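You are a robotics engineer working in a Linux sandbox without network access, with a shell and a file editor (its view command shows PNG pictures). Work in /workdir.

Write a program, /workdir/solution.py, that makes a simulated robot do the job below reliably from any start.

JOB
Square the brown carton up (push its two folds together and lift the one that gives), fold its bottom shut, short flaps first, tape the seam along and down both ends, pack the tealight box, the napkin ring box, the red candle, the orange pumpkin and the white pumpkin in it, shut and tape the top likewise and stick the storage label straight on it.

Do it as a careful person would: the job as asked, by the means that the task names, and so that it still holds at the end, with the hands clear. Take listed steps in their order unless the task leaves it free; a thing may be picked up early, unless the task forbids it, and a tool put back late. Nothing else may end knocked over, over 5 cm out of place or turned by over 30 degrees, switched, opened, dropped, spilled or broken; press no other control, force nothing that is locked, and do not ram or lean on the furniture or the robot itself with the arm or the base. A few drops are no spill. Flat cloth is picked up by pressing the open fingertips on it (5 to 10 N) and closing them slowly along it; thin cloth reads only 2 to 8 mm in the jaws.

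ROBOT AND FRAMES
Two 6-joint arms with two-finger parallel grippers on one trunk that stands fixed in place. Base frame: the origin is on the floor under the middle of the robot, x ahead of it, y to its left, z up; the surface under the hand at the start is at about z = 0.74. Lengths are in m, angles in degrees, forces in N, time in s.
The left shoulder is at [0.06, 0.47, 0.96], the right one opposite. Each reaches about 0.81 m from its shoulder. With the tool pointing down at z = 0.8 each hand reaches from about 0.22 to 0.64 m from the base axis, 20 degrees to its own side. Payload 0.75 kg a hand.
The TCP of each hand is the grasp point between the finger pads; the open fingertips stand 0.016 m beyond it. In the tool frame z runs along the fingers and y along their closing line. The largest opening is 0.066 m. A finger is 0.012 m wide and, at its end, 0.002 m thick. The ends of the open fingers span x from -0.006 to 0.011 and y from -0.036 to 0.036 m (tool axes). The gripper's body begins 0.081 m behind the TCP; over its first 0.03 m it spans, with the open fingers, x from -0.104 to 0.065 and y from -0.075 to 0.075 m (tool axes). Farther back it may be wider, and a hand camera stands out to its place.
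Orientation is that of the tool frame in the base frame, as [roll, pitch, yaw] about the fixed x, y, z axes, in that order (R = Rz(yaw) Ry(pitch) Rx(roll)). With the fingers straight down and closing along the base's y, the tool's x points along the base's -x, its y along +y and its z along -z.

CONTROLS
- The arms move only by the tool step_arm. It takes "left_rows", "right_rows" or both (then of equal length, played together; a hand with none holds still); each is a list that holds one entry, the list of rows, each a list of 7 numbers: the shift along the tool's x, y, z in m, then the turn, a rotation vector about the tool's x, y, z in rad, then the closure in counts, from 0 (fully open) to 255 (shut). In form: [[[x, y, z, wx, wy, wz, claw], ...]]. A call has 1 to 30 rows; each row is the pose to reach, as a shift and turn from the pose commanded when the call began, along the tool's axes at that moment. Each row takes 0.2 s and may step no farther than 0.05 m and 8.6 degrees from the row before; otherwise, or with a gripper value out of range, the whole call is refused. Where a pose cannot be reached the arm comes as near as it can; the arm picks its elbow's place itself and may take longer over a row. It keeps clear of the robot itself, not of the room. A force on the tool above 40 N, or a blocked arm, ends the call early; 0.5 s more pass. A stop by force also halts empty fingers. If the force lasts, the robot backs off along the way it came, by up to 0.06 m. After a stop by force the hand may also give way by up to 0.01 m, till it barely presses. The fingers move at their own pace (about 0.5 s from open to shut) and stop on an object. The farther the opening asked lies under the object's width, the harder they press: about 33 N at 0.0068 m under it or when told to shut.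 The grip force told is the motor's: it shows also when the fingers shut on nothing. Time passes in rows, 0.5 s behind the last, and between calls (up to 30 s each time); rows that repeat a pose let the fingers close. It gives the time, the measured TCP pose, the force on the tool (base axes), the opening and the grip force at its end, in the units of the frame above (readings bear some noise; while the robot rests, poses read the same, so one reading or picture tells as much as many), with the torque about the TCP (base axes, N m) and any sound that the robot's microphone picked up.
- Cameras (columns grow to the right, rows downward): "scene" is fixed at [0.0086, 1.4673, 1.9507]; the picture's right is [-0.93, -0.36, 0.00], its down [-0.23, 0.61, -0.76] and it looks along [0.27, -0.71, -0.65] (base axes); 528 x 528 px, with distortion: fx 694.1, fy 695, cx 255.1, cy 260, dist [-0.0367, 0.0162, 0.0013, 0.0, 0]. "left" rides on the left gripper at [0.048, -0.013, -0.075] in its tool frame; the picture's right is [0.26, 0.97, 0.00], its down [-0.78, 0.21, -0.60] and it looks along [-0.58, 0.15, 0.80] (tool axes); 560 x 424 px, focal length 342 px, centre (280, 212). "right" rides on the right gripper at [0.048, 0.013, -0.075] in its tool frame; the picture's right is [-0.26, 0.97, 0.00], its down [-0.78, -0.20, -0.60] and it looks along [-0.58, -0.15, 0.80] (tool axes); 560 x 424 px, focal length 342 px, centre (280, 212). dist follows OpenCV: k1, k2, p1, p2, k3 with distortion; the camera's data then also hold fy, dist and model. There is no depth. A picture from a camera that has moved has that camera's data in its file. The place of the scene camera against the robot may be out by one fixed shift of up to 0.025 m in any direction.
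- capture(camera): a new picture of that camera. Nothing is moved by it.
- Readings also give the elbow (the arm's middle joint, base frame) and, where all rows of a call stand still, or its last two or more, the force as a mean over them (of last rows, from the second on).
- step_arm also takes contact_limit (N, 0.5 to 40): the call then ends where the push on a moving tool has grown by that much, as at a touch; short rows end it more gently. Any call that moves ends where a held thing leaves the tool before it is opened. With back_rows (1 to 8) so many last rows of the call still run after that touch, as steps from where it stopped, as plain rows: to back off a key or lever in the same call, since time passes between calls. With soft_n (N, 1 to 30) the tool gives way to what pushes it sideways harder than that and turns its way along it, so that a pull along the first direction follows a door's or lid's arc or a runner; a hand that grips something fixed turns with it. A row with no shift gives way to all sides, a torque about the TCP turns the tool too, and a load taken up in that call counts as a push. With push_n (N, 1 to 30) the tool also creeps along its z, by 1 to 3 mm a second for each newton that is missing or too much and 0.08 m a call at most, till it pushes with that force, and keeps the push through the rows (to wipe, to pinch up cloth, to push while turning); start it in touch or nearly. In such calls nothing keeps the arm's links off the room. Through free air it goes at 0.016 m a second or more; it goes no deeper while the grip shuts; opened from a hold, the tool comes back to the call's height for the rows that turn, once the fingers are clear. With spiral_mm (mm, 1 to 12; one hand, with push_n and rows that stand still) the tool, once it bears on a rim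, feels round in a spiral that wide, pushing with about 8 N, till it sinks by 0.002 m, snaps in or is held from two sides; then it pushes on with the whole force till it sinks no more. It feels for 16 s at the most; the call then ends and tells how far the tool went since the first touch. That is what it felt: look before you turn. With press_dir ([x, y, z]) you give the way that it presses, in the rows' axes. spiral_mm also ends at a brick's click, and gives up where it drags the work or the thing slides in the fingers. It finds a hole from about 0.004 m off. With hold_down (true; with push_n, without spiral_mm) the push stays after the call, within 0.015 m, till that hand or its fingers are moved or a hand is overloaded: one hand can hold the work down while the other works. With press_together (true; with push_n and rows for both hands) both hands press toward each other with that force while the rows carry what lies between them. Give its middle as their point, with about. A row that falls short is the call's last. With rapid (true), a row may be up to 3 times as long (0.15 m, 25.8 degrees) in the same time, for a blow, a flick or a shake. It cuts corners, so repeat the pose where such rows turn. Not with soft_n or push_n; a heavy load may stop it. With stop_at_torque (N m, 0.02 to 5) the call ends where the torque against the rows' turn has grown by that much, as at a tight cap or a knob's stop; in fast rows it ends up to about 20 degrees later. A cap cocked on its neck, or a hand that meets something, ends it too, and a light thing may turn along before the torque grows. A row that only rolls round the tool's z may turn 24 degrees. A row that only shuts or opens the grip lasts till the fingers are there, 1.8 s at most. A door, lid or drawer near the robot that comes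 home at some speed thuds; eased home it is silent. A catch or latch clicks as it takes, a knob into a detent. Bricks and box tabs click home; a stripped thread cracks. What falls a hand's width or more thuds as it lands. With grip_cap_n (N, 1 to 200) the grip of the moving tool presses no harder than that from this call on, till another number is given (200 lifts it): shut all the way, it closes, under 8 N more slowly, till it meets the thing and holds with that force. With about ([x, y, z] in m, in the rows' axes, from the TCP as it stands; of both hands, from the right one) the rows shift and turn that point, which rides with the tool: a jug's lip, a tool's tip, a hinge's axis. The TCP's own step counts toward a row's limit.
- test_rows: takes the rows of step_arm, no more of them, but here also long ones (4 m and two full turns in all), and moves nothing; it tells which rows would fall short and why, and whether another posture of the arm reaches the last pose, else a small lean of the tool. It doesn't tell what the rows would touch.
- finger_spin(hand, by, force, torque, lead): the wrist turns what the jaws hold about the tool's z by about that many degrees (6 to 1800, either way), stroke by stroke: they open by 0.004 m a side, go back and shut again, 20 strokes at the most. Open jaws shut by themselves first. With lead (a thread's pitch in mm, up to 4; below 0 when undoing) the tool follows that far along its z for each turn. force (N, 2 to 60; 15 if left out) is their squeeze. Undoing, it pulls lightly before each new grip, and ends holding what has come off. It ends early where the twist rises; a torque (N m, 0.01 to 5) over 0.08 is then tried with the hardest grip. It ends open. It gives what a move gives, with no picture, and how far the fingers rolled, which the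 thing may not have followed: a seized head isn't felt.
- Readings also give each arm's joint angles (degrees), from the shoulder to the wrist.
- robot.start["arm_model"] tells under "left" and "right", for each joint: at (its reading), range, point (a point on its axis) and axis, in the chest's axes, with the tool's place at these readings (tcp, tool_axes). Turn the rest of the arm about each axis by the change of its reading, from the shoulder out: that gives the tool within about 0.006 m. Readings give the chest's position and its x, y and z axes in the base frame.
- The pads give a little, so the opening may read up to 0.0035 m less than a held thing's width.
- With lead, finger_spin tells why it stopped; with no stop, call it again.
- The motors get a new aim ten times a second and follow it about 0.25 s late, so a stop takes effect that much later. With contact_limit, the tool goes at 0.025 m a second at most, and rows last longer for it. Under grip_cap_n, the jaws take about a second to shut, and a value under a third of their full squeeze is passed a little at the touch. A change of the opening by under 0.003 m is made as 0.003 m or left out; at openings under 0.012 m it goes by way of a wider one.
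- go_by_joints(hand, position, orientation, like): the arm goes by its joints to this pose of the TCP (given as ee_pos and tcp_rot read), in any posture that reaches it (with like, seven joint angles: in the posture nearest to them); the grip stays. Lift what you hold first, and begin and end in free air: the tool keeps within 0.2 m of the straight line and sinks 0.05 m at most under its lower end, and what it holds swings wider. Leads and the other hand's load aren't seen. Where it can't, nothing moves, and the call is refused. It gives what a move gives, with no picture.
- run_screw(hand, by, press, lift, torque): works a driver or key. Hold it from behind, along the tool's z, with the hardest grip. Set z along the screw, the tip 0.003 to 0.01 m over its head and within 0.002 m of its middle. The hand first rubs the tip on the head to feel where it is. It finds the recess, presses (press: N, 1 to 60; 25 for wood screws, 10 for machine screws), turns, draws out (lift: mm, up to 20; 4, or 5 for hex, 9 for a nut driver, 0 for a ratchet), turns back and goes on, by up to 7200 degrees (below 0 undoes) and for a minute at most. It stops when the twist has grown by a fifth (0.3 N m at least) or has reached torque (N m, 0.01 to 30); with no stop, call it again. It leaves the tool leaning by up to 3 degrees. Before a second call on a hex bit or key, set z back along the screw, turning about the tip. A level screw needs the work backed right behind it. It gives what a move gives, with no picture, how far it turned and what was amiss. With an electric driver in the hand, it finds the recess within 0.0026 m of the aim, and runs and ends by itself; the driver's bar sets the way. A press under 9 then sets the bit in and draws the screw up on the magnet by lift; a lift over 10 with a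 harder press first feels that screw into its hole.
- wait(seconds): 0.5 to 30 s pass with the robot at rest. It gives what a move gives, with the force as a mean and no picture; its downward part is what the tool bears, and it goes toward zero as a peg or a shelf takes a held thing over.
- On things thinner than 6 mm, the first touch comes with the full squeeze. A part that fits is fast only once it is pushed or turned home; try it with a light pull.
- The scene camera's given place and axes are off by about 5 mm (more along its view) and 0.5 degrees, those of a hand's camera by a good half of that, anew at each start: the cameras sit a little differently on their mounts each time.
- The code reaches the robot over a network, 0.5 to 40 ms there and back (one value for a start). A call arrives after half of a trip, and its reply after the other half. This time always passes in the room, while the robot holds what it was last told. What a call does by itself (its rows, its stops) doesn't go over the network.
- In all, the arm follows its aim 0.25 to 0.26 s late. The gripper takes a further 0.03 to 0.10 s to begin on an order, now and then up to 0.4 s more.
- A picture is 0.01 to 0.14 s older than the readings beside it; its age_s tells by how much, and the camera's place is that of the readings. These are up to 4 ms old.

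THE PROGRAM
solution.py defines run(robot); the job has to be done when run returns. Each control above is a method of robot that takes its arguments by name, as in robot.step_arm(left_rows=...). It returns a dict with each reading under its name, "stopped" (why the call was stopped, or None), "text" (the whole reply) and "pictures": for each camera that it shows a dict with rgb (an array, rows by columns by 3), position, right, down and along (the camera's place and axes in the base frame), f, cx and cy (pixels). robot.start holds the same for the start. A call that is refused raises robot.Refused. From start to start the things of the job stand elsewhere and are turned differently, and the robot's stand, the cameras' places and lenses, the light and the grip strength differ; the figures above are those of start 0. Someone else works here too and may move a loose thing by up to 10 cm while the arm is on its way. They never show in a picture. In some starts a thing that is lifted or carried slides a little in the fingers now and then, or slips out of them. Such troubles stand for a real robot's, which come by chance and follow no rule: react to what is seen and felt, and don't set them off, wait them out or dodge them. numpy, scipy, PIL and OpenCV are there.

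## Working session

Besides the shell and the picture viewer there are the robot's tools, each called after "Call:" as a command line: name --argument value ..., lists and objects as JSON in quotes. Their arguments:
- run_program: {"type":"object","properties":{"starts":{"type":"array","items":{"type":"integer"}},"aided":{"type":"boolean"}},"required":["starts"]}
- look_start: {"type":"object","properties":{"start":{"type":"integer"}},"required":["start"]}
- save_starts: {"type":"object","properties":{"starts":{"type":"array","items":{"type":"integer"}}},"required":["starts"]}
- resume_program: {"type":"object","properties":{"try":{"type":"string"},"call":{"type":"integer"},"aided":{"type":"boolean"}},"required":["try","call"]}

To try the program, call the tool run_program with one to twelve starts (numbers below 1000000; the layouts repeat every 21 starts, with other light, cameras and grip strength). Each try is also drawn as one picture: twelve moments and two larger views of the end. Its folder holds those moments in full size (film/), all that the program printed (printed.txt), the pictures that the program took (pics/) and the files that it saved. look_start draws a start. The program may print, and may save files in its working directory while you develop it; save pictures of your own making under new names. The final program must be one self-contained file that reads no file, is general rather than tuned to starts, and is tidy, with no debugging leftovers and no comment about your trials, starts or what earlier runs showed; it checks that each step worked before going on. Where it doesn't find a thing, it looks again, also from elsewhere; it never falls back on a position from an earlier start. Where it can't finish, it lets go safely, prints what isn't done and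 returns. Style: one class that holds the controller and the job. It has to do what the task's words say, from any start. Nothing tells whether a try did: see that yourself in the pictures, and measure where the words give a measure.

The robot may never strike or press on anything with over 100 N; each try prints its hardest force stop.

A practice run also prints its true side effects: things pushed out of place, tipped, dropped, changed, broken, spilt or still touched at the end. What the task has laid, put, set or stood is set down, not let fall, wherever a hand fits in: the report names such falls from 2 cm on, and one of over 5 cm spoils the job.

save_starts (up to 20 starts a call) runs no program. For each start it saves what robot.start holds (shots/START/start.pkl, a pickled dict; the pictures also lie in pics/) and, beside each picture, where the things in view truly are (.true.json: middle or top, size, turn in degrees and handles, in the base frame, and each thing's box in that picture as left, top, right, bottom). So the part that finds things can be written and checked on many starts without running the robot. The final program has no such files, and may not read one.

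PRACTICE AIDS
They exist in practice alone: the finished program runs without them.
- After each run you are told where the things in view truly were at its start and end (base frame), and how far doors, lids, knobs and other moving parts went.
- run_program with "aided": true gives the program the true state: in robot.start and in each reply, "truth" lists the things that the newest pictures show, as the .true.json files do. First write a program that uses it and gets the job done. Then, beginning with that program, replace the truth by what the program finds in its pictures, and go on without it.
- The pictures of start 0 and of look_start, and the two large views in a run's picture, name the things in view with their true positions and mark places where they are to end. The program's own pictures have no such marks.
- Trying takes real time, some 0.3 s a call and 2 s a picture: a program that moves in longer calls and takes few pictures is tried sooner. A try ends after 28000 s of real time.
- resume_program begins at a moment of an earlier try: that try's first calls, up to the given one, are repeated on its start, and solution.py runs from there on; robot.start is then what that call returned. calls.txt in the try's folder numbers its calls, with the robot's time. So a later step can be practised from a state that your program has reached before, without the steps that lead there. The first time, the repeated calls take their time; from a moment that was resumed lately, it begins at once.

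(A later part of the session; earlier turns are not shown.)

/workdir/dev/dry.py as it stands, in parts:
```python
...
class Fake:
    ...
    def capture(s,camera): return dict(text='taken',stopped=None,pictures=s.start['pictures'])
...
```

Call:
run_program --starts '[121]' --aided true

```text
start 121: the program ran to its end; ended at 1550 s after 882 calls; force stops 0; side effects: none; picture: runs/123_start121/film.png
truly, at the start (base frame, m): brown carton middle [0.334, 0.22, 0.742], turned -90.0 degrees; tealight box middle [0.561, -0.016, 0.758], turned -138.0 degrees; brown carton inside top [0.285, 0.22, 0.828], turned -90.0 degrees; napkin ring box middle [0.564, 0.511, 0.76], turned 162.0 degrees; red candle middle [0.63, 0.305, 0.761], turned 127.0 degrees; orange pumpkin middle [0.373, 0.469, 0.762], turned -108.0 degrees; white pumpkin middle [0.544, 0.411, 0.762], turned 179.0 degrees; storage label middle [0.665, -0.176, 0.815], turned -82.0 degrees; brown carton back wall middle [0.335, 0.05, 0.752], turned to 178.0 degrees (shut 90.0, open 0.0); brown carton back bottom flap middle [0.236, 0.05, 0.752], turned to 0.0 degrees (shut 90.0, open 0.0); brown carton back top flap middle [0.434, 0.051, 0.752], turned to 0.0 degrees (shut 90.0, open 0.0); red tape gun middle [0.407, -0.166, 0.769], turned 2.0 degrees; brown carton left wall middle [0.334, 0.255, 0.749], turned to 2.0 degrees (shut 90.0, open 0.0); brown carton front bottom flap middle [0.236, 0.219, 0.742], turned to 0.0 degrees (shut 90.0, open 0.0); brown carton left top flap middle [0.429, 0.255, 0.749], turned to 0.0 degrees (shut 90.0, open 0.0); brown carton left bottom flap middle [0.239, 0.255, 0.749], turned to 0.0 degrees (shut 90.0, open 0.0)
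truly, at the end (base frame, m): brown carton middle [0.434, 0.11, 0.797], turned -54.0 degrees; storage label middle [0.328, 0.032, 0.855], turned 36.0 degrees; brown carton left top flap middle [0.32, 0.122, 0.849], turned to 89.9 degrees (shut 90.0, open 0.0); brown carton left wall middle [0.293, 0.157, 0.797], turned to 88.3 degrees (shut 90.0, open 0.0); brown carton front top flap middle [0.399, 0.085, 0.853], turned to 90.2 degrees (shut 90.0, open 0.0); red tape gun middle [0.407, -0.171, 0.769], turned 4.0 degrees; brown carton back top flap middle [0.331, 0.03, 0.853], turned to 90.2 degrees (shut 90.0, open 0.0)
truly, parts that move: brown carton back wall turns from 90 (shut) to 0 (open) degrees: 178 at the start, 45.2 to 178 on the way, 91.7 at the end; brown carton back bottom flap turns from 90 (shut) to 0 (open) degrees: 0 at the start, -0.1 to 90.3 on the way, 90 at the end; brown carton back top flap turns from 90 (shut) to 0 (open) degrees: 0 at the start, -2.5 to 90.3 on the way, 90.2 at the end; brown carton left wall turns from 90 (shut) to 0 (open) degrees: 2 at the start, 2 to 134.8 on the way, 88.3 at the end; brown carton front bottom flap turns from 90 (shut) to 0 (open) degrees: 0 at the start, 0 to 90.3 on the way, 90 at the end; brown carton left top flap turns from 90 (shut) to 0 (open) degrees: 0 at the start, 0 to 127.5 on the way, 89.9 at the end; brown carton left bottom flap turns from 90 (shut) to 0 (open) degrees: 0 at the start, 0 to 127.1 on the way, 89.7 at the end; brown carton front top flap turns from 90 (shut) to 0 (open) degrees: 0 at the start, 0 to 90.3 on the way, 90.2 at the end
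The carton is packed, taped and labelled.
```

```bash
cd /workdir; cp dev/final_122.py solution.py; cat src/10_ctrl.py src/15_plan.py
```

```text
def block_points(low, high, step=0.008):
    """Points all over the faces of an upright block."""
    grid = np.stack(np.meshgrid(*[np.linspace(a, b, int(np.ceil((b - a) / step)) + 1) for a, b in zip(low, high)]), -1)
    grid = grid.reshape(-1, 3)
    return grid[(np.isclose(grid, low) | np.isclose(grid, high)).any(1)]


def block(frame, low, high):
    """A solid: the frame at its middle and its half sizes."""
    low, high = np.asarray(low, float), np.asarray(high, float)
    return frame @ pose((low + high) / 2), (high - low) / 2


def clearance(points, solids, enough=0.05):
    """Least distance from points to solids, up to what is enough; below zero where a point lies inside one.

    A solid with only two half sizes is an upright cylinder.
    """
    least = enough
    low, high = points.min(0), points.max(0)
    for frame, half in solids:
        if np.linalg.norm(np.clip(frame[:3, 3], low, high) - frame[:3, 3]) > np.linalg.norm(half) + max(least, 0):
            continue
        local = (points - frame[:3, 3]) @ frame[:3, :3]
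        if len(half) == 2:
            local = np.column_stack([np.hypot(local[:, 0], local[:, 1]), local[:, 2]])
        beyond = np.abs(local) - half
        beyond = beyond[(beyond < least).all(1)]
        if len(beyond):
            least = min(least, (np.linalg.norm(np.maximum(beyond, 0), axis=1) + np.minimum(beyond.max(1), 0)).min())
    return least


def finger_points(width):
    """Points on the two tapering fingers, in the tool frame."""
    back, across, outer, side = np.reshape(np.meshgrid(np.arange(0, 0.088, 0.007), (-1, 0, 1), (0, 1), (-1, 1)), (4, -1))
    wide, thick = np.interp(back, [0, 0.056], [0.006, 0.027]), np.interp(back, [0, 0.056], [0.003, 0.025])
    return np.column_stack([0.002 + across * wide, side * (width / 2 + outer * thick), TIP - back])


HAND_POINTS = np.vstack([block_points(low, high, 0.016) for low, high in HAND_BLOCKS])


def carton_at(frame, skew=0.0, upper=(0, 0, 0, 0), lower=(0, 0, 0, 0)):
    """A state of the carton: y runs along its seam, z toward its upper flaps, and sides count from +x round z."""
    return SimpleNamespace(frame=frame, skew=skew, upper=np.array(upper, float), lower=np.array(lower, float))


def altered(record, **changes):
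    return SimpleNamespace(**{**vars(record), **changes})


def lying_carton(floor, opening):
    """The carton lying on a long wall, whose middle is floor, and opened by so many degrees."""
    middle = CARD * Z + turn(X, 90 - opening) @ Z * (HALF[0] - CARD / 2)
    return carton_at(floor @ pose(middle, turn(Y, -90)), opening - 90)


def wall_frame(carton, side):
    """Frame in the middle of a wall, with x out of it."""
    inner = turn(Z, 90 * side + carton.skew * (1 - side % 2)) @ X * (HALF[side % 2] - CARD / 2)
    return carton.frame @ pose(inner, turn(Z, 90 * side + carton.skew * (side % 2))) @ pose(X * CARD / 2)


def flap_frame(carton, side, angle, end=1):
    """Frame on a flap's crease, with z along the flap and x out of its outer face."""
    return wall_frame(carton, side) @ pose(rotation=turn(X, 90 - 90 * end)) @ pose(CREASE[side % 2] * Z, turn(Y, -angle))


def carton_solids(carton):
    """The four walls, four upper and four lower flaps."""
    sizes = [np.array([CARD / 2, HALF[1 - side % 2] - CARD / 2, CREASE[side % 2]]) for side in range(4)]
    solids = [(wall_frame(carton, side), size) for side, size in enumerate(sizes)]
    for end, angles in ((1, carton.upper), (-1, carton.lower)):
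        solids += [(flap_frame(carton, side, angle, end) @ pose(Z * FLAP / 2), np.array([CARD / 2, sizes[side][1] - 0.002, FLAP / 2]))
                   for side, angle in enumerate(angles)]
    return solids


def hidden(eye, points, solids):
    """Which points are hidden from an eye by solids."""
    out = np.zeros(len(points), bool)
    for frame, half in solids:
        start, way = apply(inverse(frame), eye), (points - eye) @ frame[:3, :3] + 1e-12
        shares = np.sort([(half - 0.0003 - start) / way, (0.0003 - half - start) / way], axis=0)
        out |= np.maximum(shares[0].max(1), 0) < np.minimum(shares[1].min(1), 1)
    return out


def along_lines(vertices, lines, step):
    """Spots at even steps along lines between vertices: the line of each, and its share of the way."""
    counts = np.round(np.linalg.norm(vertices[lines[:, 0]] - vertices[lines[:, 1]], axis=1) / step).astype(int)
    return np.repeat(lines, counts, axis=0), np.concatenate([(np.arange(count) + 0.5) / count for count in counts])[:, None]


def corners(low, high):
    return np.array(list(itertools.product(*zip(low, high))))


def lathe(profile, middle=(0, 0)):
    """Points on a round body, given by radii and heights."""
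    return np.array([(middle[0] + radius * np.cos(a), middle[1] + radius * np.sin(a), height)
                     for radius, height in profile for a in np.arange(24) * np.pi / 12])


FOOTPRINT = block_points([-0.09, -0.125, 0.03], [0.09, 0.125, 0.03], 0.02)
BLOCK_EDGES = np.array([(k, k | bit) for k in range(8) for bit in (1, 2, 4) if not k & bit])

# Colours against the table's, in logs: red over green, blue over green, and green from darkest to lightest.
COLOURS = {"wood": [(0.02, -0.04, -1.2, 0.4), (-0.07, 0.1, -1.2, 0.5), (0.1, -0.13, -1.2, -0.1), (0.18, -0.13, -1.5, -0.4),
                    (-0.15, 0.17, 0.0, 0.5), (-0.12, 0.27, 0.1, 0.6)],
           "other": [(0.2, 0.2, -1.0, 0.1), (-0.28, 0.43, -3.0, -0.4), (-0.05, 0.28, -3.0, -1.0)],
           "green": [(-0.95, 0.08, -0.6, 0.3), (-0.7, 0.15, -1.2, 0.5), (-0.5, 0.0, -1.8, -0.3)],
           "blue": [(-0.62, 0.86, -1.2, 0.3), (-0.48, 0.7, -0.5, 0.5), (-0.36, 0.7, -1.8, -0.7)],
           "red": [(0.95, 0.25, -2.0, -0.3), (0.7, 0.15, -2.0, -0.9), (0.5, 0.39, -1.5, 0.0)],
           "orange": [(0.45, -0.55, -1.3, 0.4), (0.16, -0.52, -0.8, 0.4), (0.3, -0.27, -0.4, 0.6), (0.18, 0.0, 0.1, 0.7)],
           "white": [(-0.31, 0.42, -0.1, 2.0), (-0.24, 0.34, 0.55, 2.0)]}

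# The loose things, each as convex parts with their colours, and how high its frame lies above the table.
GUN, LABEL = "tape gun", "label"
ROLL = lathe([(0.0535, -0.024), (0.0535, 0.024)], (0.137, 0.027))
PUMPKIN = lathe([(0.021, -0.019), (0.026, -0.011), (0.027, -0.002), (0.0245, 0.009), (0.016, 0.018)])
SHAPES = {"tealight box": [(("green",), corners((-0.041, -0.021, -0.018), (0.041, 0.021, 0.018)))],
          "napkin ring box": [(("blue",), corners((-0.045, -0.0225, -0.02), (0.045, 0.0225, 0.02)))],
          "red candle": [(("red",), lathe([(0.024, -0.019), (0.024, 0.019)]))],
          "orange pumpkin": [(("orange",), PUMPKIN)],
          "white pumpkin": [(("white",), PUMPKIN)],
          LABEL: [(("white",), corners((-0.057, -0.038, 0), (0.057, 0.038, 0)))],
          GUN: [(("red",), corners((-0.047, -0.0105, -0.014), (0.081, 0.0105, 0.014))),
                (("red",), lathe([(0.037, 0.024)], (0.137, 0.027))),
                (("red", "orange"), ROLL)]}
PLATE = np.array([(x, y, -0.029) for x, y in ((0.059, -0.015), (0.19, -0.029), (0.238, -0.041), (0.245, -0.03), (0.162, 0.046), (0.059, 0.046))])
GUN_FROM_BELOW = [((), PLATE), (("red",), corners((-0.047, -0.0105, -0.014), (0.059, 0.0105, 0.014))),
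                  (("red", "orange"), ROLL[ROLL[:, 1] > 0.05])]
GUN_ON_EDGE = [SHAPES[GUN][0], (("orange",), ROLL), (("orange",), corners((0.15, -0.04, -0.024), (0.25, -0.026, 0.024)))]
REST_HEIGHT = {"tealight box": 0.018, "napkin ring box": 0.02, "red candle": 0.019, "orange pumpkin": 0.019,
               "white pumpkin": 0.019, LABEL: 0.075, GUN: 0.029}
ITEMS = ("tealight box", "napkin ring box", "red candle", "orange pumpkin", "white pumpkin")
SEARCH = 50
DROOP = 12
ROUND = ("red candle", "orange pumpkin", "white pumpkin")
ROLLER, ROLLER_RADIUS = np.array([0.2405, -0.035, 0.0]), 0.012
GUN_GRIP = pose([0.0655, 0, 0.012], aim(-Z, -Y))
PINCH = 0.01 * Z
GUN_MASS, GUN_MIDDLE, GUN_HUB = 0.5, (0.128, 0.01, 0), (0.135, 0.018, 0)
GUN_LIES = [pose(height * Z, turn(Y, slope) @ turn(X, roll)) for height, slope, roll in (
    (0.029, 0, 0), (0.021, -3, 180), (0.0165, -7, 90), (0.027, -21, -90), (0.174, 49, -90),
    (0.091, 15, 0), (0.09, 15, 180), (0.083, 8, 90), (0.087, 3, -90))]
GUN_TURNS = list(itertools.product((68, 60), (0, -15, -30, 15, -45, 35, -70, 60, -100), (0, 3, 5, 7, 9, 11)))

# Taping: the roller's run along the seam and its press there, its heights on an end wall, and the spots to be covered.
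SEAM, TOP_PRESS = (-0.1, 0.114), 7.0
END_SPOTS = np.array([0.009, 0.018, 0.032, 0.052])
TAPE_SPOTS = [*[(np.array([0, -END, z]), -Y) for z in (0.008, 0.028, 0.048)],
              *[(np.array([0, y, TOP]), Z) for y in np.linspace(-0.109, 0.109, 12)],
              *[(np.array([0, END, z]), Y) for z in (0.048, 0.028, 0.008)]]

# Between which openings the jaws hold a thing.
HELD_WIDTH, ITEM_WIDTH = {GUN: (0.017, 0.027), LABEL: (-0.002, 0.004)}, (0.034, 0.06)

# How well a thing's colours have to match its shape, at the least.
LEAST_MATCH = {GUN: 0.9, LABEL: 0.15, "white pumpkin": 0.25}


def colour_kinds(picture):
    """How surely each pixel of a picture, in logs against the table, is of each kind of colour."""
    red, green, blue = np.moveaxis(picture, -1, 0)
    fits = {}
    for name, samples in COLOURS.items():
        distance = [(red - green - r) ** 2 + (blue - green - b) ** 2 + (green - np.clip(green, dark, light)) ** 2 for r, b, dark, light in samples]
        fits[name] = np.exp(-np.min(distance, axis=0) / 0.015) + 1e-30
    total = sum(fits.values())
    return {name: (fit / total).astype(np.float32) for name, fit in fits.items()}


def shown_parts(name, frame):
    """The coloured parts of a thing that show as it lies."""
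    if name == GUN and frame[2, 2] < 0.5:
        return GUN_FROM_BELOW if frame[2, 2] < -0.5 else GUN_ON_EDGE
    return SHAPES[name]


def thing_solids(name, frame):
    """Solids round a loose thing."""
    solids = []
    for _, points in SHAPES[name]:
        middle, half = block(frame, points.min(0), points.max(0))
        solids.append((middle, half if len(points) == 8 else half[1:]))
    if name == GUN:
        solids[1] = block(frame, [0.17, -0.03, -0.028], [0.225, 0.02, 0.025])
        solids.append((frame @ pose([0.236, -0.026, 0]), np.array([0.021, 0.028])))
    return solids


def surface(solids):
    """Points round solids."""
    return np.vstack([apply(frame, block_points(-half, half, 0.025) if len(half) == 3 else lathe([half, half * [1, -1]]))
                      for frame, half in solids])


class CartonPacker:
    """Drives the two arms through the job."""

    def __init__(self, robot):
        self.robot = robot
        self.dice = np.random.default_rng(0)
        self.things = {}
        self.berth = 0.0
        self.fixtures = [(pose(shoulder - 0.06 * Z), np.array([0.09, 0.11])) for shoulder in SHOULDER.values()]
        self.heard = ""
        self.carton = None
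        self.guesses = []
        self.packed = {}
        self.packer = "left"
        self.gun_place = None
        self.gun_out = False
        self.weak_grip = False
        self.taped = False
        self.passes = 0
        self.feeder = None
        self.label_aside = None
        self.bare = np.ones(len(TAPE_SPOTS), bool)
        self.troubles = 0
        self.table_edge = 0.2
        self.arms = {}
        for hand in HANDS:
            q = np.radians(np.delete(robot.start[f"{hand}_joint angles"], 2))
            self.arms[hand] = SimpleNamespace(
                read=q, goal=q, asked=q, sent=None, pinned=True, lean=np.zeros(6), trim=np.zeros(6), claw=OPEN, load=None,
                push=np.zeros(3), point=TIP * Z, holds=None, grip=None, wood=None,
                offsets=np.zeros(6), base=np.eye(4), mount=camera_mount(hand), width=0.066, force=np.zeros(3))
        self.note(robot.start)

    # ---------------------------------------------------------------- the controller

    def note(self, reply):
        """Take over the readings of a reply."""
        self.reply = reply
        self.heard += " ".join(line for line in reply["text"].splitlines() if line.startswith("heard"))
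        for hand, arm in self.arms.items():
            rotation = Rotation.from_euler("xyz", reply[f"{hand}_tcp_rot"], degrees=True).as_matrix()
            told = np.radians(np.delete(reply[f"{hand}_joint angles"], 2))
            fine = nearest_posture(hand, pose(reply[f"{hand}_ee_pos"], rotation), told)[0]
            arm.read = fine if np.abs(fine - told).max() < 0.004 else told
            arm.width = reply[f"{hand}_width"]
            arm.force = np.array(reply[f"{hand}_force"])
        return reply

    def tool_at(self, hand, q):
        """True pose of the tool at these joint readings."""
        arm = self.arms[hand]
        return arm.base @ arm_chain(hand, q + arm.offsets)[2]

    def tool(self, hand):
        return self.tool_at(hand, self.arms[hand].read)

    def goal(self, hand):
        return self.tool_at(hand, self.arms[hand].goal)

    def postures(self, hand, tool, margin=0.03):
        """Joint readings at which the tool truly has a pose."""
        arm = self.arms[hand]
        postures, spare = arm_postures(hand, inverse(arm.base) @ tool)
        return [q - arm.offsets for q in postures if spare > margin / 5 and in_range(q - arm.offsets, margin)]

    def posture(self, hand, tool, near, margin=0.01):
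        """Joint readings, close to given ones, at which the tool has a pose.

        The tool may lean a little aside: where the wrist is nearly straight, so that the forearm need not spin round,
        and where the shoulder cannot raise the arm.
        """
        arm = self.arms[hand]
        wanted, last = inverse(arm.base) @ tool, near + arm.offsets
        q, spare = nearest_posture(hand, wanted, last)
        free = np.ones(6)
        play = np.arcsin(min(1, np.interp(abs(q[4]), [0.2, 0.42], [0.15, 0]) / (abs(q[4]) + 1e-6)))
        if play:
            q, free[3] = q + np.clip((last - q)[3], -play, play) * np.array([0, 0, 0, 1, 0, -1]), 0
        if q[1] < last[1] and self.stalls(hand, near):
            q[1], free[1] = last[1], 0
        for _ in range(0 if free.all() else 5):
            _, axes, now = arm_chain(hand, q)
            miss = np.r_[apply(wanted, arm.point) - apply(now, arm.point), 0.01 * rotvec(wanted[:3, :3] @ now[:3, :3].T)]
            q += np.linalg.lstsq(np.hstack([levers(hand, q, arm.point), 0.01 * axes]).T * free, miss, rcond=None)[0]
        if spare < margin / 5 or not in_range(q - arm.offsets, margin):
            raise Unfinished(f"the {hand} hand cannot reach {np.round(tool[:3, 3], 3)}")
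        return q - arm.offsets

    def stalls(self, hand, q):
        """Whether an arm and its load are stretched too far out for the shoulder to raise them."""
        return self.arms[hand].load is not None and weight_torques(hand, q, self.arms[hand].load)[1] > MOST_LIFT

    def command(self, hand, q):
        """The pose to ask for so that the soft joints, with their sag and friction, arrive at q."""
        arm = self.arms[hand]
        arm.lean = np.clip(arm.lean + (q - arm.goal) / np.radians(0.08), -1, 1)
< truncated lines 297-392 >
...ove hands through free air by turning their joints evenly from posture to posture."""
        tracks = {}
        for hand, route in routes.items():
            arm = self.arms[hand]
            arm.trim, arm.push = np.zeros(6), np.zeros(3)
            tracks[hand] = stages([arm.goal, *route], 0.5 if arm.holds else 1.0)
        self.play(tracks)

    def settle(self, *hands, tolerance=0.0015):
        """In free air, trim the command till the tools are where they are meant to be."""
        for _ in range(3):
            off = [hand for hand in hands
                   if gap(self.tool(hand), self.goal(hand))[0] > tolerance and not self.stalls(hand, self.arms[hand].goal)]
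            if not off:
                return
            for hand in off:
                arm = self.arms[hand]
                error = arm.goal - arm.read
                arm.trim = arm.trim + np.clip(error, -0.03, 0.03) * np.where(error * arm.lean > 0, 0.9, 0.3)
                arm.lean = np.clip(arm.lean + error / np.radians(0.15), -1, 1)
            self.play({hand: [self.arms[hand].goal] for hand in off})

    def claw(self, rows=3, cap=None, **closures):
        """Set grippers, as in claw(left=SHUT)."""
        for hand, closure in closures.items():
            self.arms[hand].claw = float(closure)
        options = {} if cap is None else {"grip_cap_n": cap}
        self.play({hand: [self.arms[hand].goal] * rows for hand in closures}, **options)

    def press(self, rows=3, **forces):
        """Change the forces that hands exert where they are, as in press(left=-5 * Z)."""
        self.play({hand: [self.arms[hand].goal] * rows for hand in forces}, forces)

    def feel(self, way, most, *hands):
        """Move hands along a way in small steps, till each is held back by what it touches; tell whether they all are."""
        def strain(hand):
            return np.array([(self.goal(hand) - self.tool(hand))[:3, 3] @ way, -self.arms[hand].force @ way])

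        limits = {hand: strain(hand) + (0.01, 15) for hand in hands}
        for _ in range(int(most / 0.002)):
            before = {hand: strain(hand) for hand in hands}
            self.move(**{hand: self.shifted(hand, 0.002 * way) for hand in hands})
            hands = [hand for hand in hands if (strain(hand) < limits[hand]).all()]
            limits.update({hand: strain(hand) + (0.0055, 12) for hand in hands if strain(hand)[0] < before[hand][0] + 0.0008})
            if not hands:
                break
        return not hands

    def felt(self, hand):
        """Force on a hand's working point, from how far its joints are pushed off their command."""
        arm = self.arms[hand]
        torques = weight_torques(hand, arm.read, arm.load)
        doubt = FRICTION + FRICTION_PER_NM * np.abs(torques)
        off = (arm.read - arm.asked - SAG_PER_NM * torques) / doubt
        give = levers(hand, arm.read, arm.point) / (STIFFNESS * doubt)[:, None]
        return np.linalg.solve(give.T @ give + np.eye(3) / 15 ** 2, give.T @ off)

    def arm_solids(self, hand, q=None):
        """Blocks round an arm, its hand and what it holds."""
        arm = self.arms[hand]
        joints, _, tool = arm_chain(hand, (arm.read if q is None else q) + arm.offsets)
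        links = [block(pose(a, aim(b - a, np.cross(Z, joints[3] - joints[0]))), [-0.035, -0.035, -0.03], [0.035, 0.035, 0.32])
                 for a, b in (joints[1:3], joints[2:4])]
        fingers = [block(tool, [0.002 - wide, -arm.width / 2 - wide, TIP - far], [0.002 + wide, arm.width / 2 + wide, TIP - near])
                   for near, far, wide in ((0, 0.02, 0.01), (0.02, 0.04, 0.018), (0.04, 0.086, 0.026))]
        return links + fingers + [block(tool, *ends) for ends in HAND_BLOCKS] + (
            thing_solids(arm.holds, tool @ arm.grip) if arm.holds else [])

    def shifted(self, hand, shift):
        return pose(shift) @ self.goal(hand)

    def pause(self, seconds):
        self.note(self.robot.wait(seconds=seconds))

    def tip(self, hand):
        """Where a hand's working point is."""
        return apply(self.tool(hand), self.arms[hand].point)

    # ---------------------------------------------------------------- planning moves

    def room(self, *without):
        """Solids of the furniture, the loose things and the carton (filled, unless a hand is in it), but for those named."""
        solids = [] if "table" in without else [block(np.eye(4), [0, -1, 0], [1.2, 1, TABLE])]
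        solids += [block(np.eye(4), [-0.3, -0.6, 0], [0.17 + self.berth, 0.6, 0.835 + self.berth]), *self.fixtures]
        for name, frame in self.things.items():
            if name not in without:
                solids += thing_solids(name, frame)
        if "carton" in without or not self.carton:
            return solids
        if not (self.lies() or self.inside(self.goal("left")) or self.inside(self.goal("right"))):
            solids.append((self.carton.frame, np.array([*HALF, CREASE[1]]) - 0.005))
        return solids + carton_solids(self.carton) + self.contents()

    def contents(self):
        """Solids of the items in the carton."""
        return [solid for name, frame in self.packed.items() for solid in thing_solids(name, self.carton.frame @ frame)]

    def margin(self, hand, q, solids, width=0.066):
        """How far an arm, its hand and what it holds keep from solids in a posture."""
        arm = self.arms[hand]
        joints, tool = arm_chain(hand, q + arm.offsets)[0], self.tool_at(hand, q)
        points = [apply(tool, HAND_POINTS), apply(tool, finger_points(width))]
        if arm.holds:
            points.append(surface(thing_solids(arm.holds, tool @ arm.grip)))
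        upper_arm = pose((joints[1] + joints[2]) / 2, aim(joints[2] - joints[1], X + Y)), np.array([0.05, 0.15])
        return min(clearance(np.vstack(points), [*solids, upper_arm]), clearance(np.linspace(joints[2], joints[3], 12), solids, 0.095) - 0.045)

    def route(self, hand, target):
        """Postures by way of which an arm gets to a target posture clear of everything, and without holding the gun flat.

        Ways are grown at random from both ends till two of them can be joined.
        """
        armed = self.arms[hand].holds == GUN
        ends = np.array([self.arms[hand].goal, target])
        behind = block(pose([0.69, 0.1, TABLE], turn(Y, 38)), [0, -0.45, 0.12], [0.2, 0.45, 0.45])
        groups = [self.room(), self.arm_solids(OTHER[hand]), [behind]]
        margins = np.array([[self.margin(hand, q, solids) for q in ends] for solids in groups])
        steepest = max(0.4, *[abs(self.tool_at(hand, q)[2, 2]) for q in ends]) + 0.03 if armed else 1

        def is_clear(q):
            gain = 0.04 * 0.99 ** tried * np.linalg.norm((ends - q) * SWEEP, axis=1)
            return abs(self.tool_at(hand, q)[2, 2]) <= steepest and all(
                self.margin(hand, q, solids) > min(0.03, *(near + gain)) - 0.004 for solids, near in zip(groups, margins))

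        def is_open(start, end):
            return all(map(is_clear, self.dice.permutation(stages([start, end], 0.4))))

        def step_from(q):
            if self.dice.uniform() < 0.3:
                up, back = self.dice.uniform(0, 0.16), self.dice.uniform(0, 0.07) * self.dice.integers(2)
                return nearest_posture(hand, pose(up * Z) @ arm_chain(hand, q)[2] @ pose(-back * Z), q)[0]
            high = ends[self.dice.integers(2, size=6), range(6)]
            high[:3] = high[0] * self.dice.uniform(0.3, 1), *np.radians([-25, 115 if armed else 80])
            if armed:
                high[3:5] = np.copysign((1.5, 0.38), high[3:5])
            return q + min(1, self.dice.uniform(0, min(1.5, 0.2 + tried / 20))) * (self.dice.normal(high, min(0.4, tried / 300)) - q)

        ways = [[ends[0]]], [[ends[1]]]
        for tried in range(1200):
            own, others = ways[tried % 2], ways[1 - tried % 2]
            way = own[int(len(own) * self.dice.uniform() ** 2)]
            if tried:
                way = [*way, step_from(way[-1])]
                if not (in_range(way[-1], 0.01) and way[-1][2] > 0.25 and is_open(*way[-2:])):
                    continue
                own.append(way)
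            for other in sorted(others, key=lambda other: np.linalg.norm((other[-1] - way[-1]) * SWEEP))[:3]:
                if is_open(way[-1], other[-1]):
                    route = other + way[::-1] if tried % 2 else way + other[::-1]
                    if tried > 100: self.say("route", hand, tried, len(route), margins.ravel())
                    return self.straighten(hand, route, is_open)[1:]
        raise Unfinished(f"the {hand} arm finds no free way")

    def straighten(self, hand, route, is_open):
        """Cut a route's corners; what the hand holds is to go a short way, low and over the table."""
        arm = self.arms[hand]

        def effort(way):
            places = np.array([apply(self.tool_at(hand, q), arm.point / 2) for q in (way[0], *stages(way, 1))])
            risks = 1 + 4 * (places[1:, 2] - TABLE) + 40 * np.maximum(self.table_edge + 0.12 - places[1:, 0], 0)
            return np.linalg.norm(np.diff(places, axis=0), axis=1) @ risks + 0.03 * np.abs(np.diff(way, axis=0)).sum()

        for _ in range(6 if arm.holds else 1):
            for k in range(len(route) - 2, 0, -1):
                if is_open(route[k - 1], route[k + 1]):
                    del route[k]
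                    continue
                for _ in range(25 if arm.holds else 0):
                    toward = route[k - 1] + self.dice.uniform(size=6) * (route[k + 1] - route[k - 1]) - route[k]
                    way = [route[k - 1], self.dice.normal(route[k] + self.dice.uniform(size=6) ** 3 * toward, 0.08), route[k + 1]]
                    if in_range(way[1], 0.01) and effort(way) < effort(route[k - 1:k + 2]) and is_open(*way[:2]) and is_open(*way[1:]):
                        route[k] = way[1]
        return route

    def travel(self, hand, q):
        """Bring an arm to a posture, setting out anew if its wrist sticks on the way."""
        for last in (False, False, True):
            try:
                self.swing(**{hand: self.route(hand, q)})
                break
            except Unfinished as trouble:
                if last or "out of reach" not in str(trouble):
                    raise
        if not self.arms[hand].pinned:
            self.jump(hand, q)

    def follow(self, hand, q, path):
        """Postures along a path of poses, beginning with q at the first; None if the arm cannot follow."""
        try:
            return self.track({hand: q}, {hand: path}, 0.15, 50, 0.03)[hand]
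        except Unfinished:
            return None

    def best(self, hand, path_of, options, solids, width=0.066, enough=0.015, onward=False):
        """The option whose path a hand can follow with most room, the earlier ones being preferred.

        Gives the option, the posture to begin in and the room; None if there is no path to follow.
        With onward, the hand is to go straight to the path from where it is.
        """
        best, top = None, -np.inf
        for rank, option in enumerate(options):
            liking = -0.005 * rank / len(options)
            if top > enough + liking - 1e-4:
                break
            path = path_of(*option)
            if not all(self.postures(hand, tool) for tool in path):
                continue
            for q in (self.follow(hand, self.arms[hand].goal, path[:1]) or [])[-1:] if onward else self.postures(hand, path[0]):
                chain = self.follow(hand, q, path)
                if chain:
                    room = min(self.margin(hand, step, solids, width) for step in chain)
                    straight = max(0, 0.3 - min(abs(step[4]) for step in chain))
                    merit = min(room, enough) + liking - straight / 40 - 1e-6 * np.abs(q - self.arms[hand].goal).sum()
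                    if merit > top:
                        best, top = SimpleNamespace(option=option, path=path, posture=q, room=room), merit
        return best

    def can(self, *choices):
        """Whether there is room for the best of some choices."""
        found = self.best(*choices)
        return found is not None and found.room > -0.004

    def plan(self, hand, path_of, options=((),), solids=(), width=0.066, onward=False):
        """Like best, where the job cannot go on without a path."""
        found = self.best(hand, path_of, options, solids, width, onward=onward)
        if found is None or found.room < -0.012:
            raise Unfinished(f"the {hand} hand has no {'room' if found else 'reach'} for its {path_of.__name__}")
        self.say("plan", hand, path_of.__name__, [o for o in found.option if np.ndim(o) < 2], round(found.room * 1e3), *(np.degrees([self.arms[hand].goal, found.posture]).round().astype(int) if getattr(self, "verbose", 0) else ()))
        return found

    def begin(self, hand, path_of, options=((),), solids=(), width=0.066):
        """Plan a path and bring the hand to its beginning."""
        found = self.plan(hand, path_of, options, solids, width)
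        self.travel(hand, found.posture)
        return found

    def rest(self, *hands):
        for hand in hands:
            self.travel(hand, np.radians(GUN_REST if self.arms[hand].holds == GUN else REST))

    def facing(self, hand, target, bearing, slope, distance):
        """A free posture in which a hand's camera faces a target, from about a bearing beside the way to its shoulder; or None."""
        arm = self.arms[hand]
        home = unit((SHOULDER[hand] - target) * [1, 1, 0])
        solids = self.room() + self.arm_solids(OTHER[hand])
        choices = []
        for aside, lower, farther, roll in itertools.product((0, -20, 20, -40, 40), (0, -12, 12, 24), (0, 0.06, 0.12), range(0, 360, 45)):
            way = turn(Z, bearing + aside) @ turn(np.cross(home, Z), slope - lower) @ home
            tool = pose(target + (distance + farther) * way, aim(-way, home) @ turn(Z, roll)) @ inverse(arm.mount)
            choices += [(np.abs(q - arm.goal).sum() + abs(aside) / 8 + abs(lower) / 6 + 30 * farther + 20 * (lower > 12 or farther > 0.1), q)
                        for q in self.postures(hand, tool, 0.1)]
        return next((q for _, q in sorted(choices, key=lambda choice: choice[0]) if self.margin(hand, q, solids) > 0.035), None)

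    def aim_camera(self, hand, target, *where):
        posture = self.facing(hand, target, *where)
        if posture is None:
            raise Unfinished(f"the {hand} camera cannot be brought to face {np.round(target, 2)}")
        self.travel(hand, posture)

    def view_of(self, hand, target, *where):
        """A picture of a target, past fingers that are open unless they hold something."""
        self.aim_camera(hand, target, *where)
        if self.arms[hand].claw != OPEN and not self.arms[hand].holds:
            self.claw(**{hand: OPEN})
        self.pause(0.5)
        return self.look(hand)
```

```bash
cd /workdir; grep -n "TROUBLE\|tuck\|plan right lay\|gun back" runs/123_start121/log.txt | cut -c1-260; sed -n '/def command/,/def swing/p' src/10_ctrl.py; cat > solution.py <<'EOF'
import cv2, numpy as np
def run(robot):
    print(robot.start['text'])
    ims=[]
    for c in ('scene','right','left'):
        r=robot.capture(camera=c); p=r['pictures'][c]['rgb']; ims.append(cv2.resize(p,(int(p.shape[1]*528/p.shape[0]),528)))
        for t in r.get('truth',[]):
            if t['name'] in('red tape gun','brown carton','label feeder'): print(c,t)
    cv2.imwrite('at.jpg',np.hstack(ims)[...,::-1])
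EOF
```

```text
145:[333 548s] tuck 20 68 97.5515 67.9 9.3879 62 11.1742
147:[335 556s] plan right lay [68, 0, 11] 3
158:[345 588s] gun back 0.0034 3.4607 [0. 0. 1.]
363:[734 1296s] tuck 30 180 94.6984 57.9275 36.6865 66 11.156
365:[736 1303s] plan right lay [68, 0, 11] 6
368:[746 1336s] gun back 0.0042 3.0901 [0. 0. 1.]
394:[798 1408s] plan right lay [0.044] 41
396:[802 1416s] plan right lay [0.044] 41
399:[805 1420s] TROUBLE 1 lay_label the carton is not where it was @ lay_label:2543 ready_to_dab:2515 check_carton:1366
403:[820 1446s] plan right lay [0.044] 42
405:[825 1457s] plan right lay [0.044] 42
408:[827 1461s] TROUBLE 2 lay_label the carton is not where it was @ lay_label:2543 ready_to_dab:2515 check_carton:1366
412:[842 1488s] plan right lay [0.044] 41
414:[847 1499s] plan right lay [0.044] 41
    def command(self, hand, q):
        """The pose to ask for so that the soft joints, with their sag and friction, arrive at q."""
        arm = self.arms[hand]
        arm.lean = np.clip(arm.lean + (q - arm.goal) / np.radians(0.08), -1, 1)
        arm.goal = q
        torques = weight_torques(hand, q, arm.load)
        lead = (FRICTION + FRICTION_PER_NM * np.abs(torques)) * arm.lean - SAG_PER_NM * torques
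        strain = levers(hand, q, arm.point) @ arm.push / STIFFNESS
        lead += strain / max(1, np.linalg.norm(strain @ levers(hand, q, TIP * Z)) / MOST_LAG)
        arm.asked = q + lead + arm.trim
        return arm_chain(hand, arm.asked)[2]

    def jump(self, hand, q):
        """Go to a posture by an absolute command, which also pins down what the robot was last told.

        Close to the robot's body that is refused: the arm then stays where it is, and its command is only estimated.
        """
        arm = self.arms[hand]
        arm.sent, arm.pinned = self.command(hand, q), True
        try:
            self.note(self.robot.go_by_joints(
                hand=hand, position=arm.sent[:3, 3].tolist(), like=np.degrees(np.insert(q, 2, 0)).tolist(),
                orientation=Rotation.from_matrix(arm.sent[:3, :3]).as_euler("xyz", degrees=True).tolist()))
        except self.robot.Refused:
            arm.goal = arm.read
            arm.sent, arm.pinned = self.command(hand, arm.read), False

    def play(self, tracks, pushes=None, jolts=2, **options):
        """Run joint tracks (hand -> postures, one a row) together.

        pushes gives the forces that hands are to exert by the last row, and from then on.
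        jolts is how often the move is taken up again after a stop by force at a hand that pushes on purpose.
        """
        count = max(len(track) for track in tracks.values())
        ramps = {hand: np.linspace(arm.push, (pushes or {}).get(hand, arm.push), count + 1)[1:] for hand, arm in self.arms.items()}
        steps = {hand: np.pad(tracks.get(hand, [arm.goal]), ((0, count), (0, 0)), "edge")[:count] for hand, arm in self.arms.items()}
        for first in range(0, count, 30):
            rows = {f"{hand}_rows": [self.rows(hand, steps[hand][first:first + 30], ramps[hand][first:])] for hand in tracks}
            reply = self.note(self.robot.step_arm(**rows, rapid=True, **options))
            short = re.findall(r"(left|right) hand out of reach", reply["text"])
            self.berth += 0.01 * ("meet the robot's body" in reply["text"])
            if reply["stopped"] or any(np.abs(self.arms[hand].read - self.arms[hand].goal).max() > 0.6 for hand in short):
                self.relax()
                jolt = re.search(r"row (\d+) \((left|right) hand\): the force", reply["stopped"] or "")
                if not (jolts and jolt and ramps[jolt[2]].any()):
                    raise Unfinished(f"a move fell short: {reply['stopped'] or 'out of reach'}")
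                row = first + int(jolt[1]) - 1
                self.play({hand: np.linspace(arm.goal, steps[hand][row], 5) for hand, arm in self.arms.items()},
                          {hand: ramps[hand][row] * (0.8 if hand == jolt[2] else 1) for hand in HANDS}, jolts - 1)
                return self.play({hand: steps[hand][row:] for hand in tracks}, pushes, jolts - 1, **options)
            for hand in short:
                self.jump(hand, self.arms[hand].goal)

    def rows(self, hand, track, pushes):
        """The rows that lead a hand along a track while it exerts these forces."""
        arm, rows = self.arms[hand], []
        origin = inverse(arm.sent)
        for q, arm.push in zip(track, pushes):
            arm.sent = self.command(hand, q)
            step = origin @ arm.sent
            rows.append([*step[:3, 3].tolist(), *rotvec(step[:3, :3]).tolist(), arm.claw])
        return rows

    def relax(self):
        """Let both hands stay where they are, without pushing."""
        for hand, arm in self.arms.items():
            arm.goal, arm.lean, arm.push = arm.read, np.zeros(6), np.zeros(3)
            self.jump(hand, arm.read)

    def track(self, starts, paths, speed, spin, margin=0.01):
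        """Joint tracks that lead the tools from postures along straight lines through poses, in step with each other."""
        last = {hand: self.tool_at(hand, q) for hand, q in starts.items()}
        tracks = {hand: [q] for hand, q in starts.items()}
        for k in range(max(len(path) for path in paths.values())):
            ends = {hand: path[min(k, len(path) - 1)] for hand, path in paths.items()}
            time = max(np.max(np.divide(gap(last[hand], end), (speed, spin))) for hand, end in ends.items())
            done, shares = 0, list(np.linspace(1, 0, int(time / ROW_TIME - 1e-6) + 1, endpoint=False))
            while shares:
                row = {hand: self.posture(hand, blend(last[hand], end, shares[-1]), tracks[hand][-1], margin)
                       for hand, end in ends.items()}
                if all(np.abs(q - tracks[hand][-1]).max() < 0.28 for hand, q in row.items()):
                    done = shares.pop()
                    for hand, q in row.items():
                        tracks[hand].append(q)
                elif shares[-1] - done > 1e-4:
                    shares.append((shares[-1] + done) / 2)
                else:
                    raise Unfinished("a wrist cannot follow its way")
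            last = ends
        return {hand: track[1:] for hand, track in tracks.items()}

    def move(self, speed=0.15, spin=50, exact=False, pushes=None, **paths):
        """Move hands through true tool poses, as in move(left=pose, right=[pose, pose])."""
        paths = {hand: [path] if isinstance(path, np.ndarray) else list(path) for hand, path in paths.items()}
        self.play(self.track({hand: self.arms[hand].goal for hand in paths}, paths, speed, spin), pushes)
        if exact:
            self.settle(*paths)

    def swing(self, **routes):
```

Call:
resume_program --try "122_start121" --call 339 --aided true

```text
start 121: the program ran to its end; ended at 574 s after 3 calls; force stops 0; side effects: tape gun is still touched; picture: runs/124_start121/film.png
truly, at the start (base frame, m): brown carton middle [0.334, 0.22, 0.742], turned -90.0 degrees; tealight box middle [0.561, -0.016, 0.758], turned -138.0 degrees; brown carton inside top [0.285, 0.22, 0.828], turned -90.0 degrees; napkin ring box middle [0.564, 0.511, 0.76], turned 162.0 degrees; red candle middle [0.63, 0.305, 0.761], turned 127.0 degrees; orange pumpkin middle [0.373, 0.469, 0.762], turned -108.0 degrees; white pumpkin middle [0.544, 0.411, 0.762], turned 179.0 degrees; storage label middle [0.665, -0.176, 0.815], turned -82.0 degrees; brown carton back wall middle [0.335, 0.05, 0.752], turned to 178.0 degrees (shut 90.0, open 0.0); brown carton back bottom flap middle [0.236, 0.05, 0.752], turned to 0.0 degrees (shut 90.0, open 0.0); brown carton back top flap middle [0.434, 0.051, 0.752], turned to 0.0 degrees (shut 90.0, open 0.0); red tape gun middle [0.407, -0.166, 0.769], turned 2.0 degrees; brown carton left wall middle [0.334, 0.255, 0.749], turned to 2.0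 degrees (shut 90.0, open 0.0); brown carton front bottom flap middle [0.236, 0.219, 0.742], turned to 0.0 degrees (shut 90.0, open 0.0); brown carton left top flap middle [0.429, 0.255, 0.749], turned to 0.0 degrees (shut 90.0, open 0.0); brown carton left bottom flap middle [0.239, 0.255, 0.749], turned to 0.0 degrees (shut 90.0, open 0.0)
truly, at the end (base frame, m): brown carton middle [0.271, -0.031, 0.881], turned -50.0 degrees; tealight box middle [0.549, 0.207, 0.758], turned 150.0 degrees; brown carton inside top [0.338, 0.024, 0.931], turned -50.0 degrees; napkin ring box middle [0.564, 0.511, 0.76], turned 162.0 degrees; red candle middle [0.63, 0.305, 0.761], turned 127.0 degrees; orange pumpkin middle [0.373, 0.469, 0.762], turned -108.0 degrees; white pumpkin middle [0.544, 0.411, 0.762], turned 179.0 degrees; red tape gun middle [0.403, -0.237, 0.818], turned 9.0 degrees; brown carton right wall middle [0.417, -0.072, 0.881], turned to 87.7 degrees (shut 90.0, open 0.0); brown carton front top flap middle [0.271, -0.031, 0.783], turned to 0.5 degrees (shut 90.0, open 0.0); brown carton front bottom flap middle [0.304, -0.004, 0.937], turned to 90.2 degrees (shut 90.0, open 0.0); label feeder middle [0.69, -0.172, 0.777], turned -82.0 degrees; brown carton back bottom flap middle [0.375, 0.047, 0.937], turned to 90.3 degrees (shut 90.0, open 0.0); brown carton back top flap middle [0.408, 0.074, 0.783], turned to 1.2 degrees (shut 90.0, open 0.0); brown carton back wall middle [0.409, 0.074, 0.881], turned to 92.3 degrees (shut 90.0, open 0.0); brown carton left wall middle [0.262, 0.116, 0.881], turned to 87.7 degrees (shut 90.0, open 0.0)
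truly, parts that move: brown carton back wall turns from 90 (shut) to 0 (open) degrees: 178 at the start, 46.1 to 178 on the way, 92.3 at the end; brown carton back bottom flap turns from 90 (shut) to 0 (open) degrees: 0 at the start, 0 to 90.3 on the way, 90.3 at the end; brown carton back top flap turns from 90 (shut) to 0 (open) degrees: 0 at the start, -0.2 to 3.8 on the way, 1.2 at the end; brown carton left wall turns from 90 (shut) to 0 (open) degrees: 2 at the start, 2 to 133.9 on the way, 87.7 at the end; brown carton front bottom flap turns from 90 (shut) to 0 (open) degrees: 0 at the start, 0 to 90.3 on the way, 90.2 at the end; brown carton left top flap turns from 90 (shut) to 0 (open) degrees: 0 at the start, 0 to 0 on the way, -0 at the end; brown carton left bottom flap turns from 90 (shut) to 0 (open) degrees: 0 at the start, 0 to 129.3 on the way, 90 at the end; brown carton front top flap turns from 90 (shut) to 0 (open) degrees: 0 at the start, -2 to 3.5 on the way, 0.5 at the end
time: 573.9
left_ee_pos: [0.3361, 0.422, 1.0659]
left_tcp_rot: [-179.8, 0.2, -180.0]
left_force: [-1.3, 0.9, -1.2]
left_moment: [-0.02, -0.04, -0.03]
left_width: 0.0656
left_finger_force: 0.1
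left_joint angles: [9.8, -15.1, 0.0, 105.0, 0.1, 89.9, 9.7]
left_elbow: [0.04, 0.4731, 1.2648]
right_ee_pos: [0.3744, -0.2533, 0.8119]
right_tcp_rot: [-112.1, -11.6, 7.1]
right_force: [-1.7, -0.2, 1.1]
right_moment: [-0.16, -0.21, -0.03]
right_width: 0.022
right_finger_force: 28.0
right_joint angles: [5.5, 35.8, 0.0, 124.7, -94.6, -68.6, -81.6]
right_elbow: [0.283, -0.4481, 1.168]
right joints allow a turn about the tool's z of: [250.0, -90.0]
chest position: [-0.0001, -0.0, 0.9599]
chest axes: [[1.0, 0.0, 0.0], [0.0, 1.0, 0.0], [0.0, 0.0, 1.0]]
stops so far: 1
stopped in row 4 (right hand): the arm was blocked; the commanded pose is now the measured one
scene {'name': 'brown carton', 'centre': [0.271, -0.031, 0.881], 'size': [0.24, 0.111, 0.004], 'yaw': -50.0, 'tilt': 90, 'foot_top_z': [0.826, 0.937]}
scene {'name': 'red tape gun', 'centre': [0.403, -0.237, 0.818], 'size': [0.307, 0.125, 0.058], 'yaw': 9.0, 'tilt': 68, 'foot_top_z': [0.734, 0.903], 'handles': [[0.31, -0.259, 0.812]]}
scene {'name': 'label feeder', 'centre': [0.69, -0.172, 0.777], 'size': [0.12, 0.118, 0.075], 'yaw': -82.0, 'tilt': 0, 'foot_top_z': [0.74, 0.815]}
right {'name': 'brown carton', 'centre': [0.271, -0.031, 0.881], 'size': [0.24, 0.111, 0.004], 'yaw': -50.0, 'tilt': 90, 'foot_top_z': [0.826, 0.937]}
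right {'name': 'red tape gun', 'centre': [0.403, -0.237, 0.818], 'size': [0.307, 0.125, 0.058], 'yaw': 9.0, 'tilt': 68, 'foot_top_z': [0.734, 0.903], 'handles': [[0.31, -0.259, 0.812]]}
right {'name': 'label feeder', 'centre': [0.69, -0.172, 0.777], 'size': [0.12, 0.118, 0.075], 'yaw': -82.0, 'tilt': 0, 'foot_top_z': [0.74, 0.815]}
left {'name': 'brown carton', 'centre': [0.271, -0.031, 0.881], 'size': [0.24, 0.111, 0.004], 'yaw': -50.0, 'tilt': 90, 'foot_top_z': [0.826, 0.937]}
left {'name': 'red tape gun', 'centre': [0.403, -0.237, 0.818], 'size': [0.307, 0.125, 0.058], 'yaw': 9.0, 'tilt': 68, 'foot_top_z': [0.734, 0.903], 'handles': [[0.31, -0.259, 0.812]]}
left {'name': 'label feeder', 'centre': [0.69, -0.172, 0.777], 'size': [0.12, 0.118, 0.075], 'yaw': -82.0, 'tilt': 0, 'foot_top_z': [0.74, 0.815]}
```

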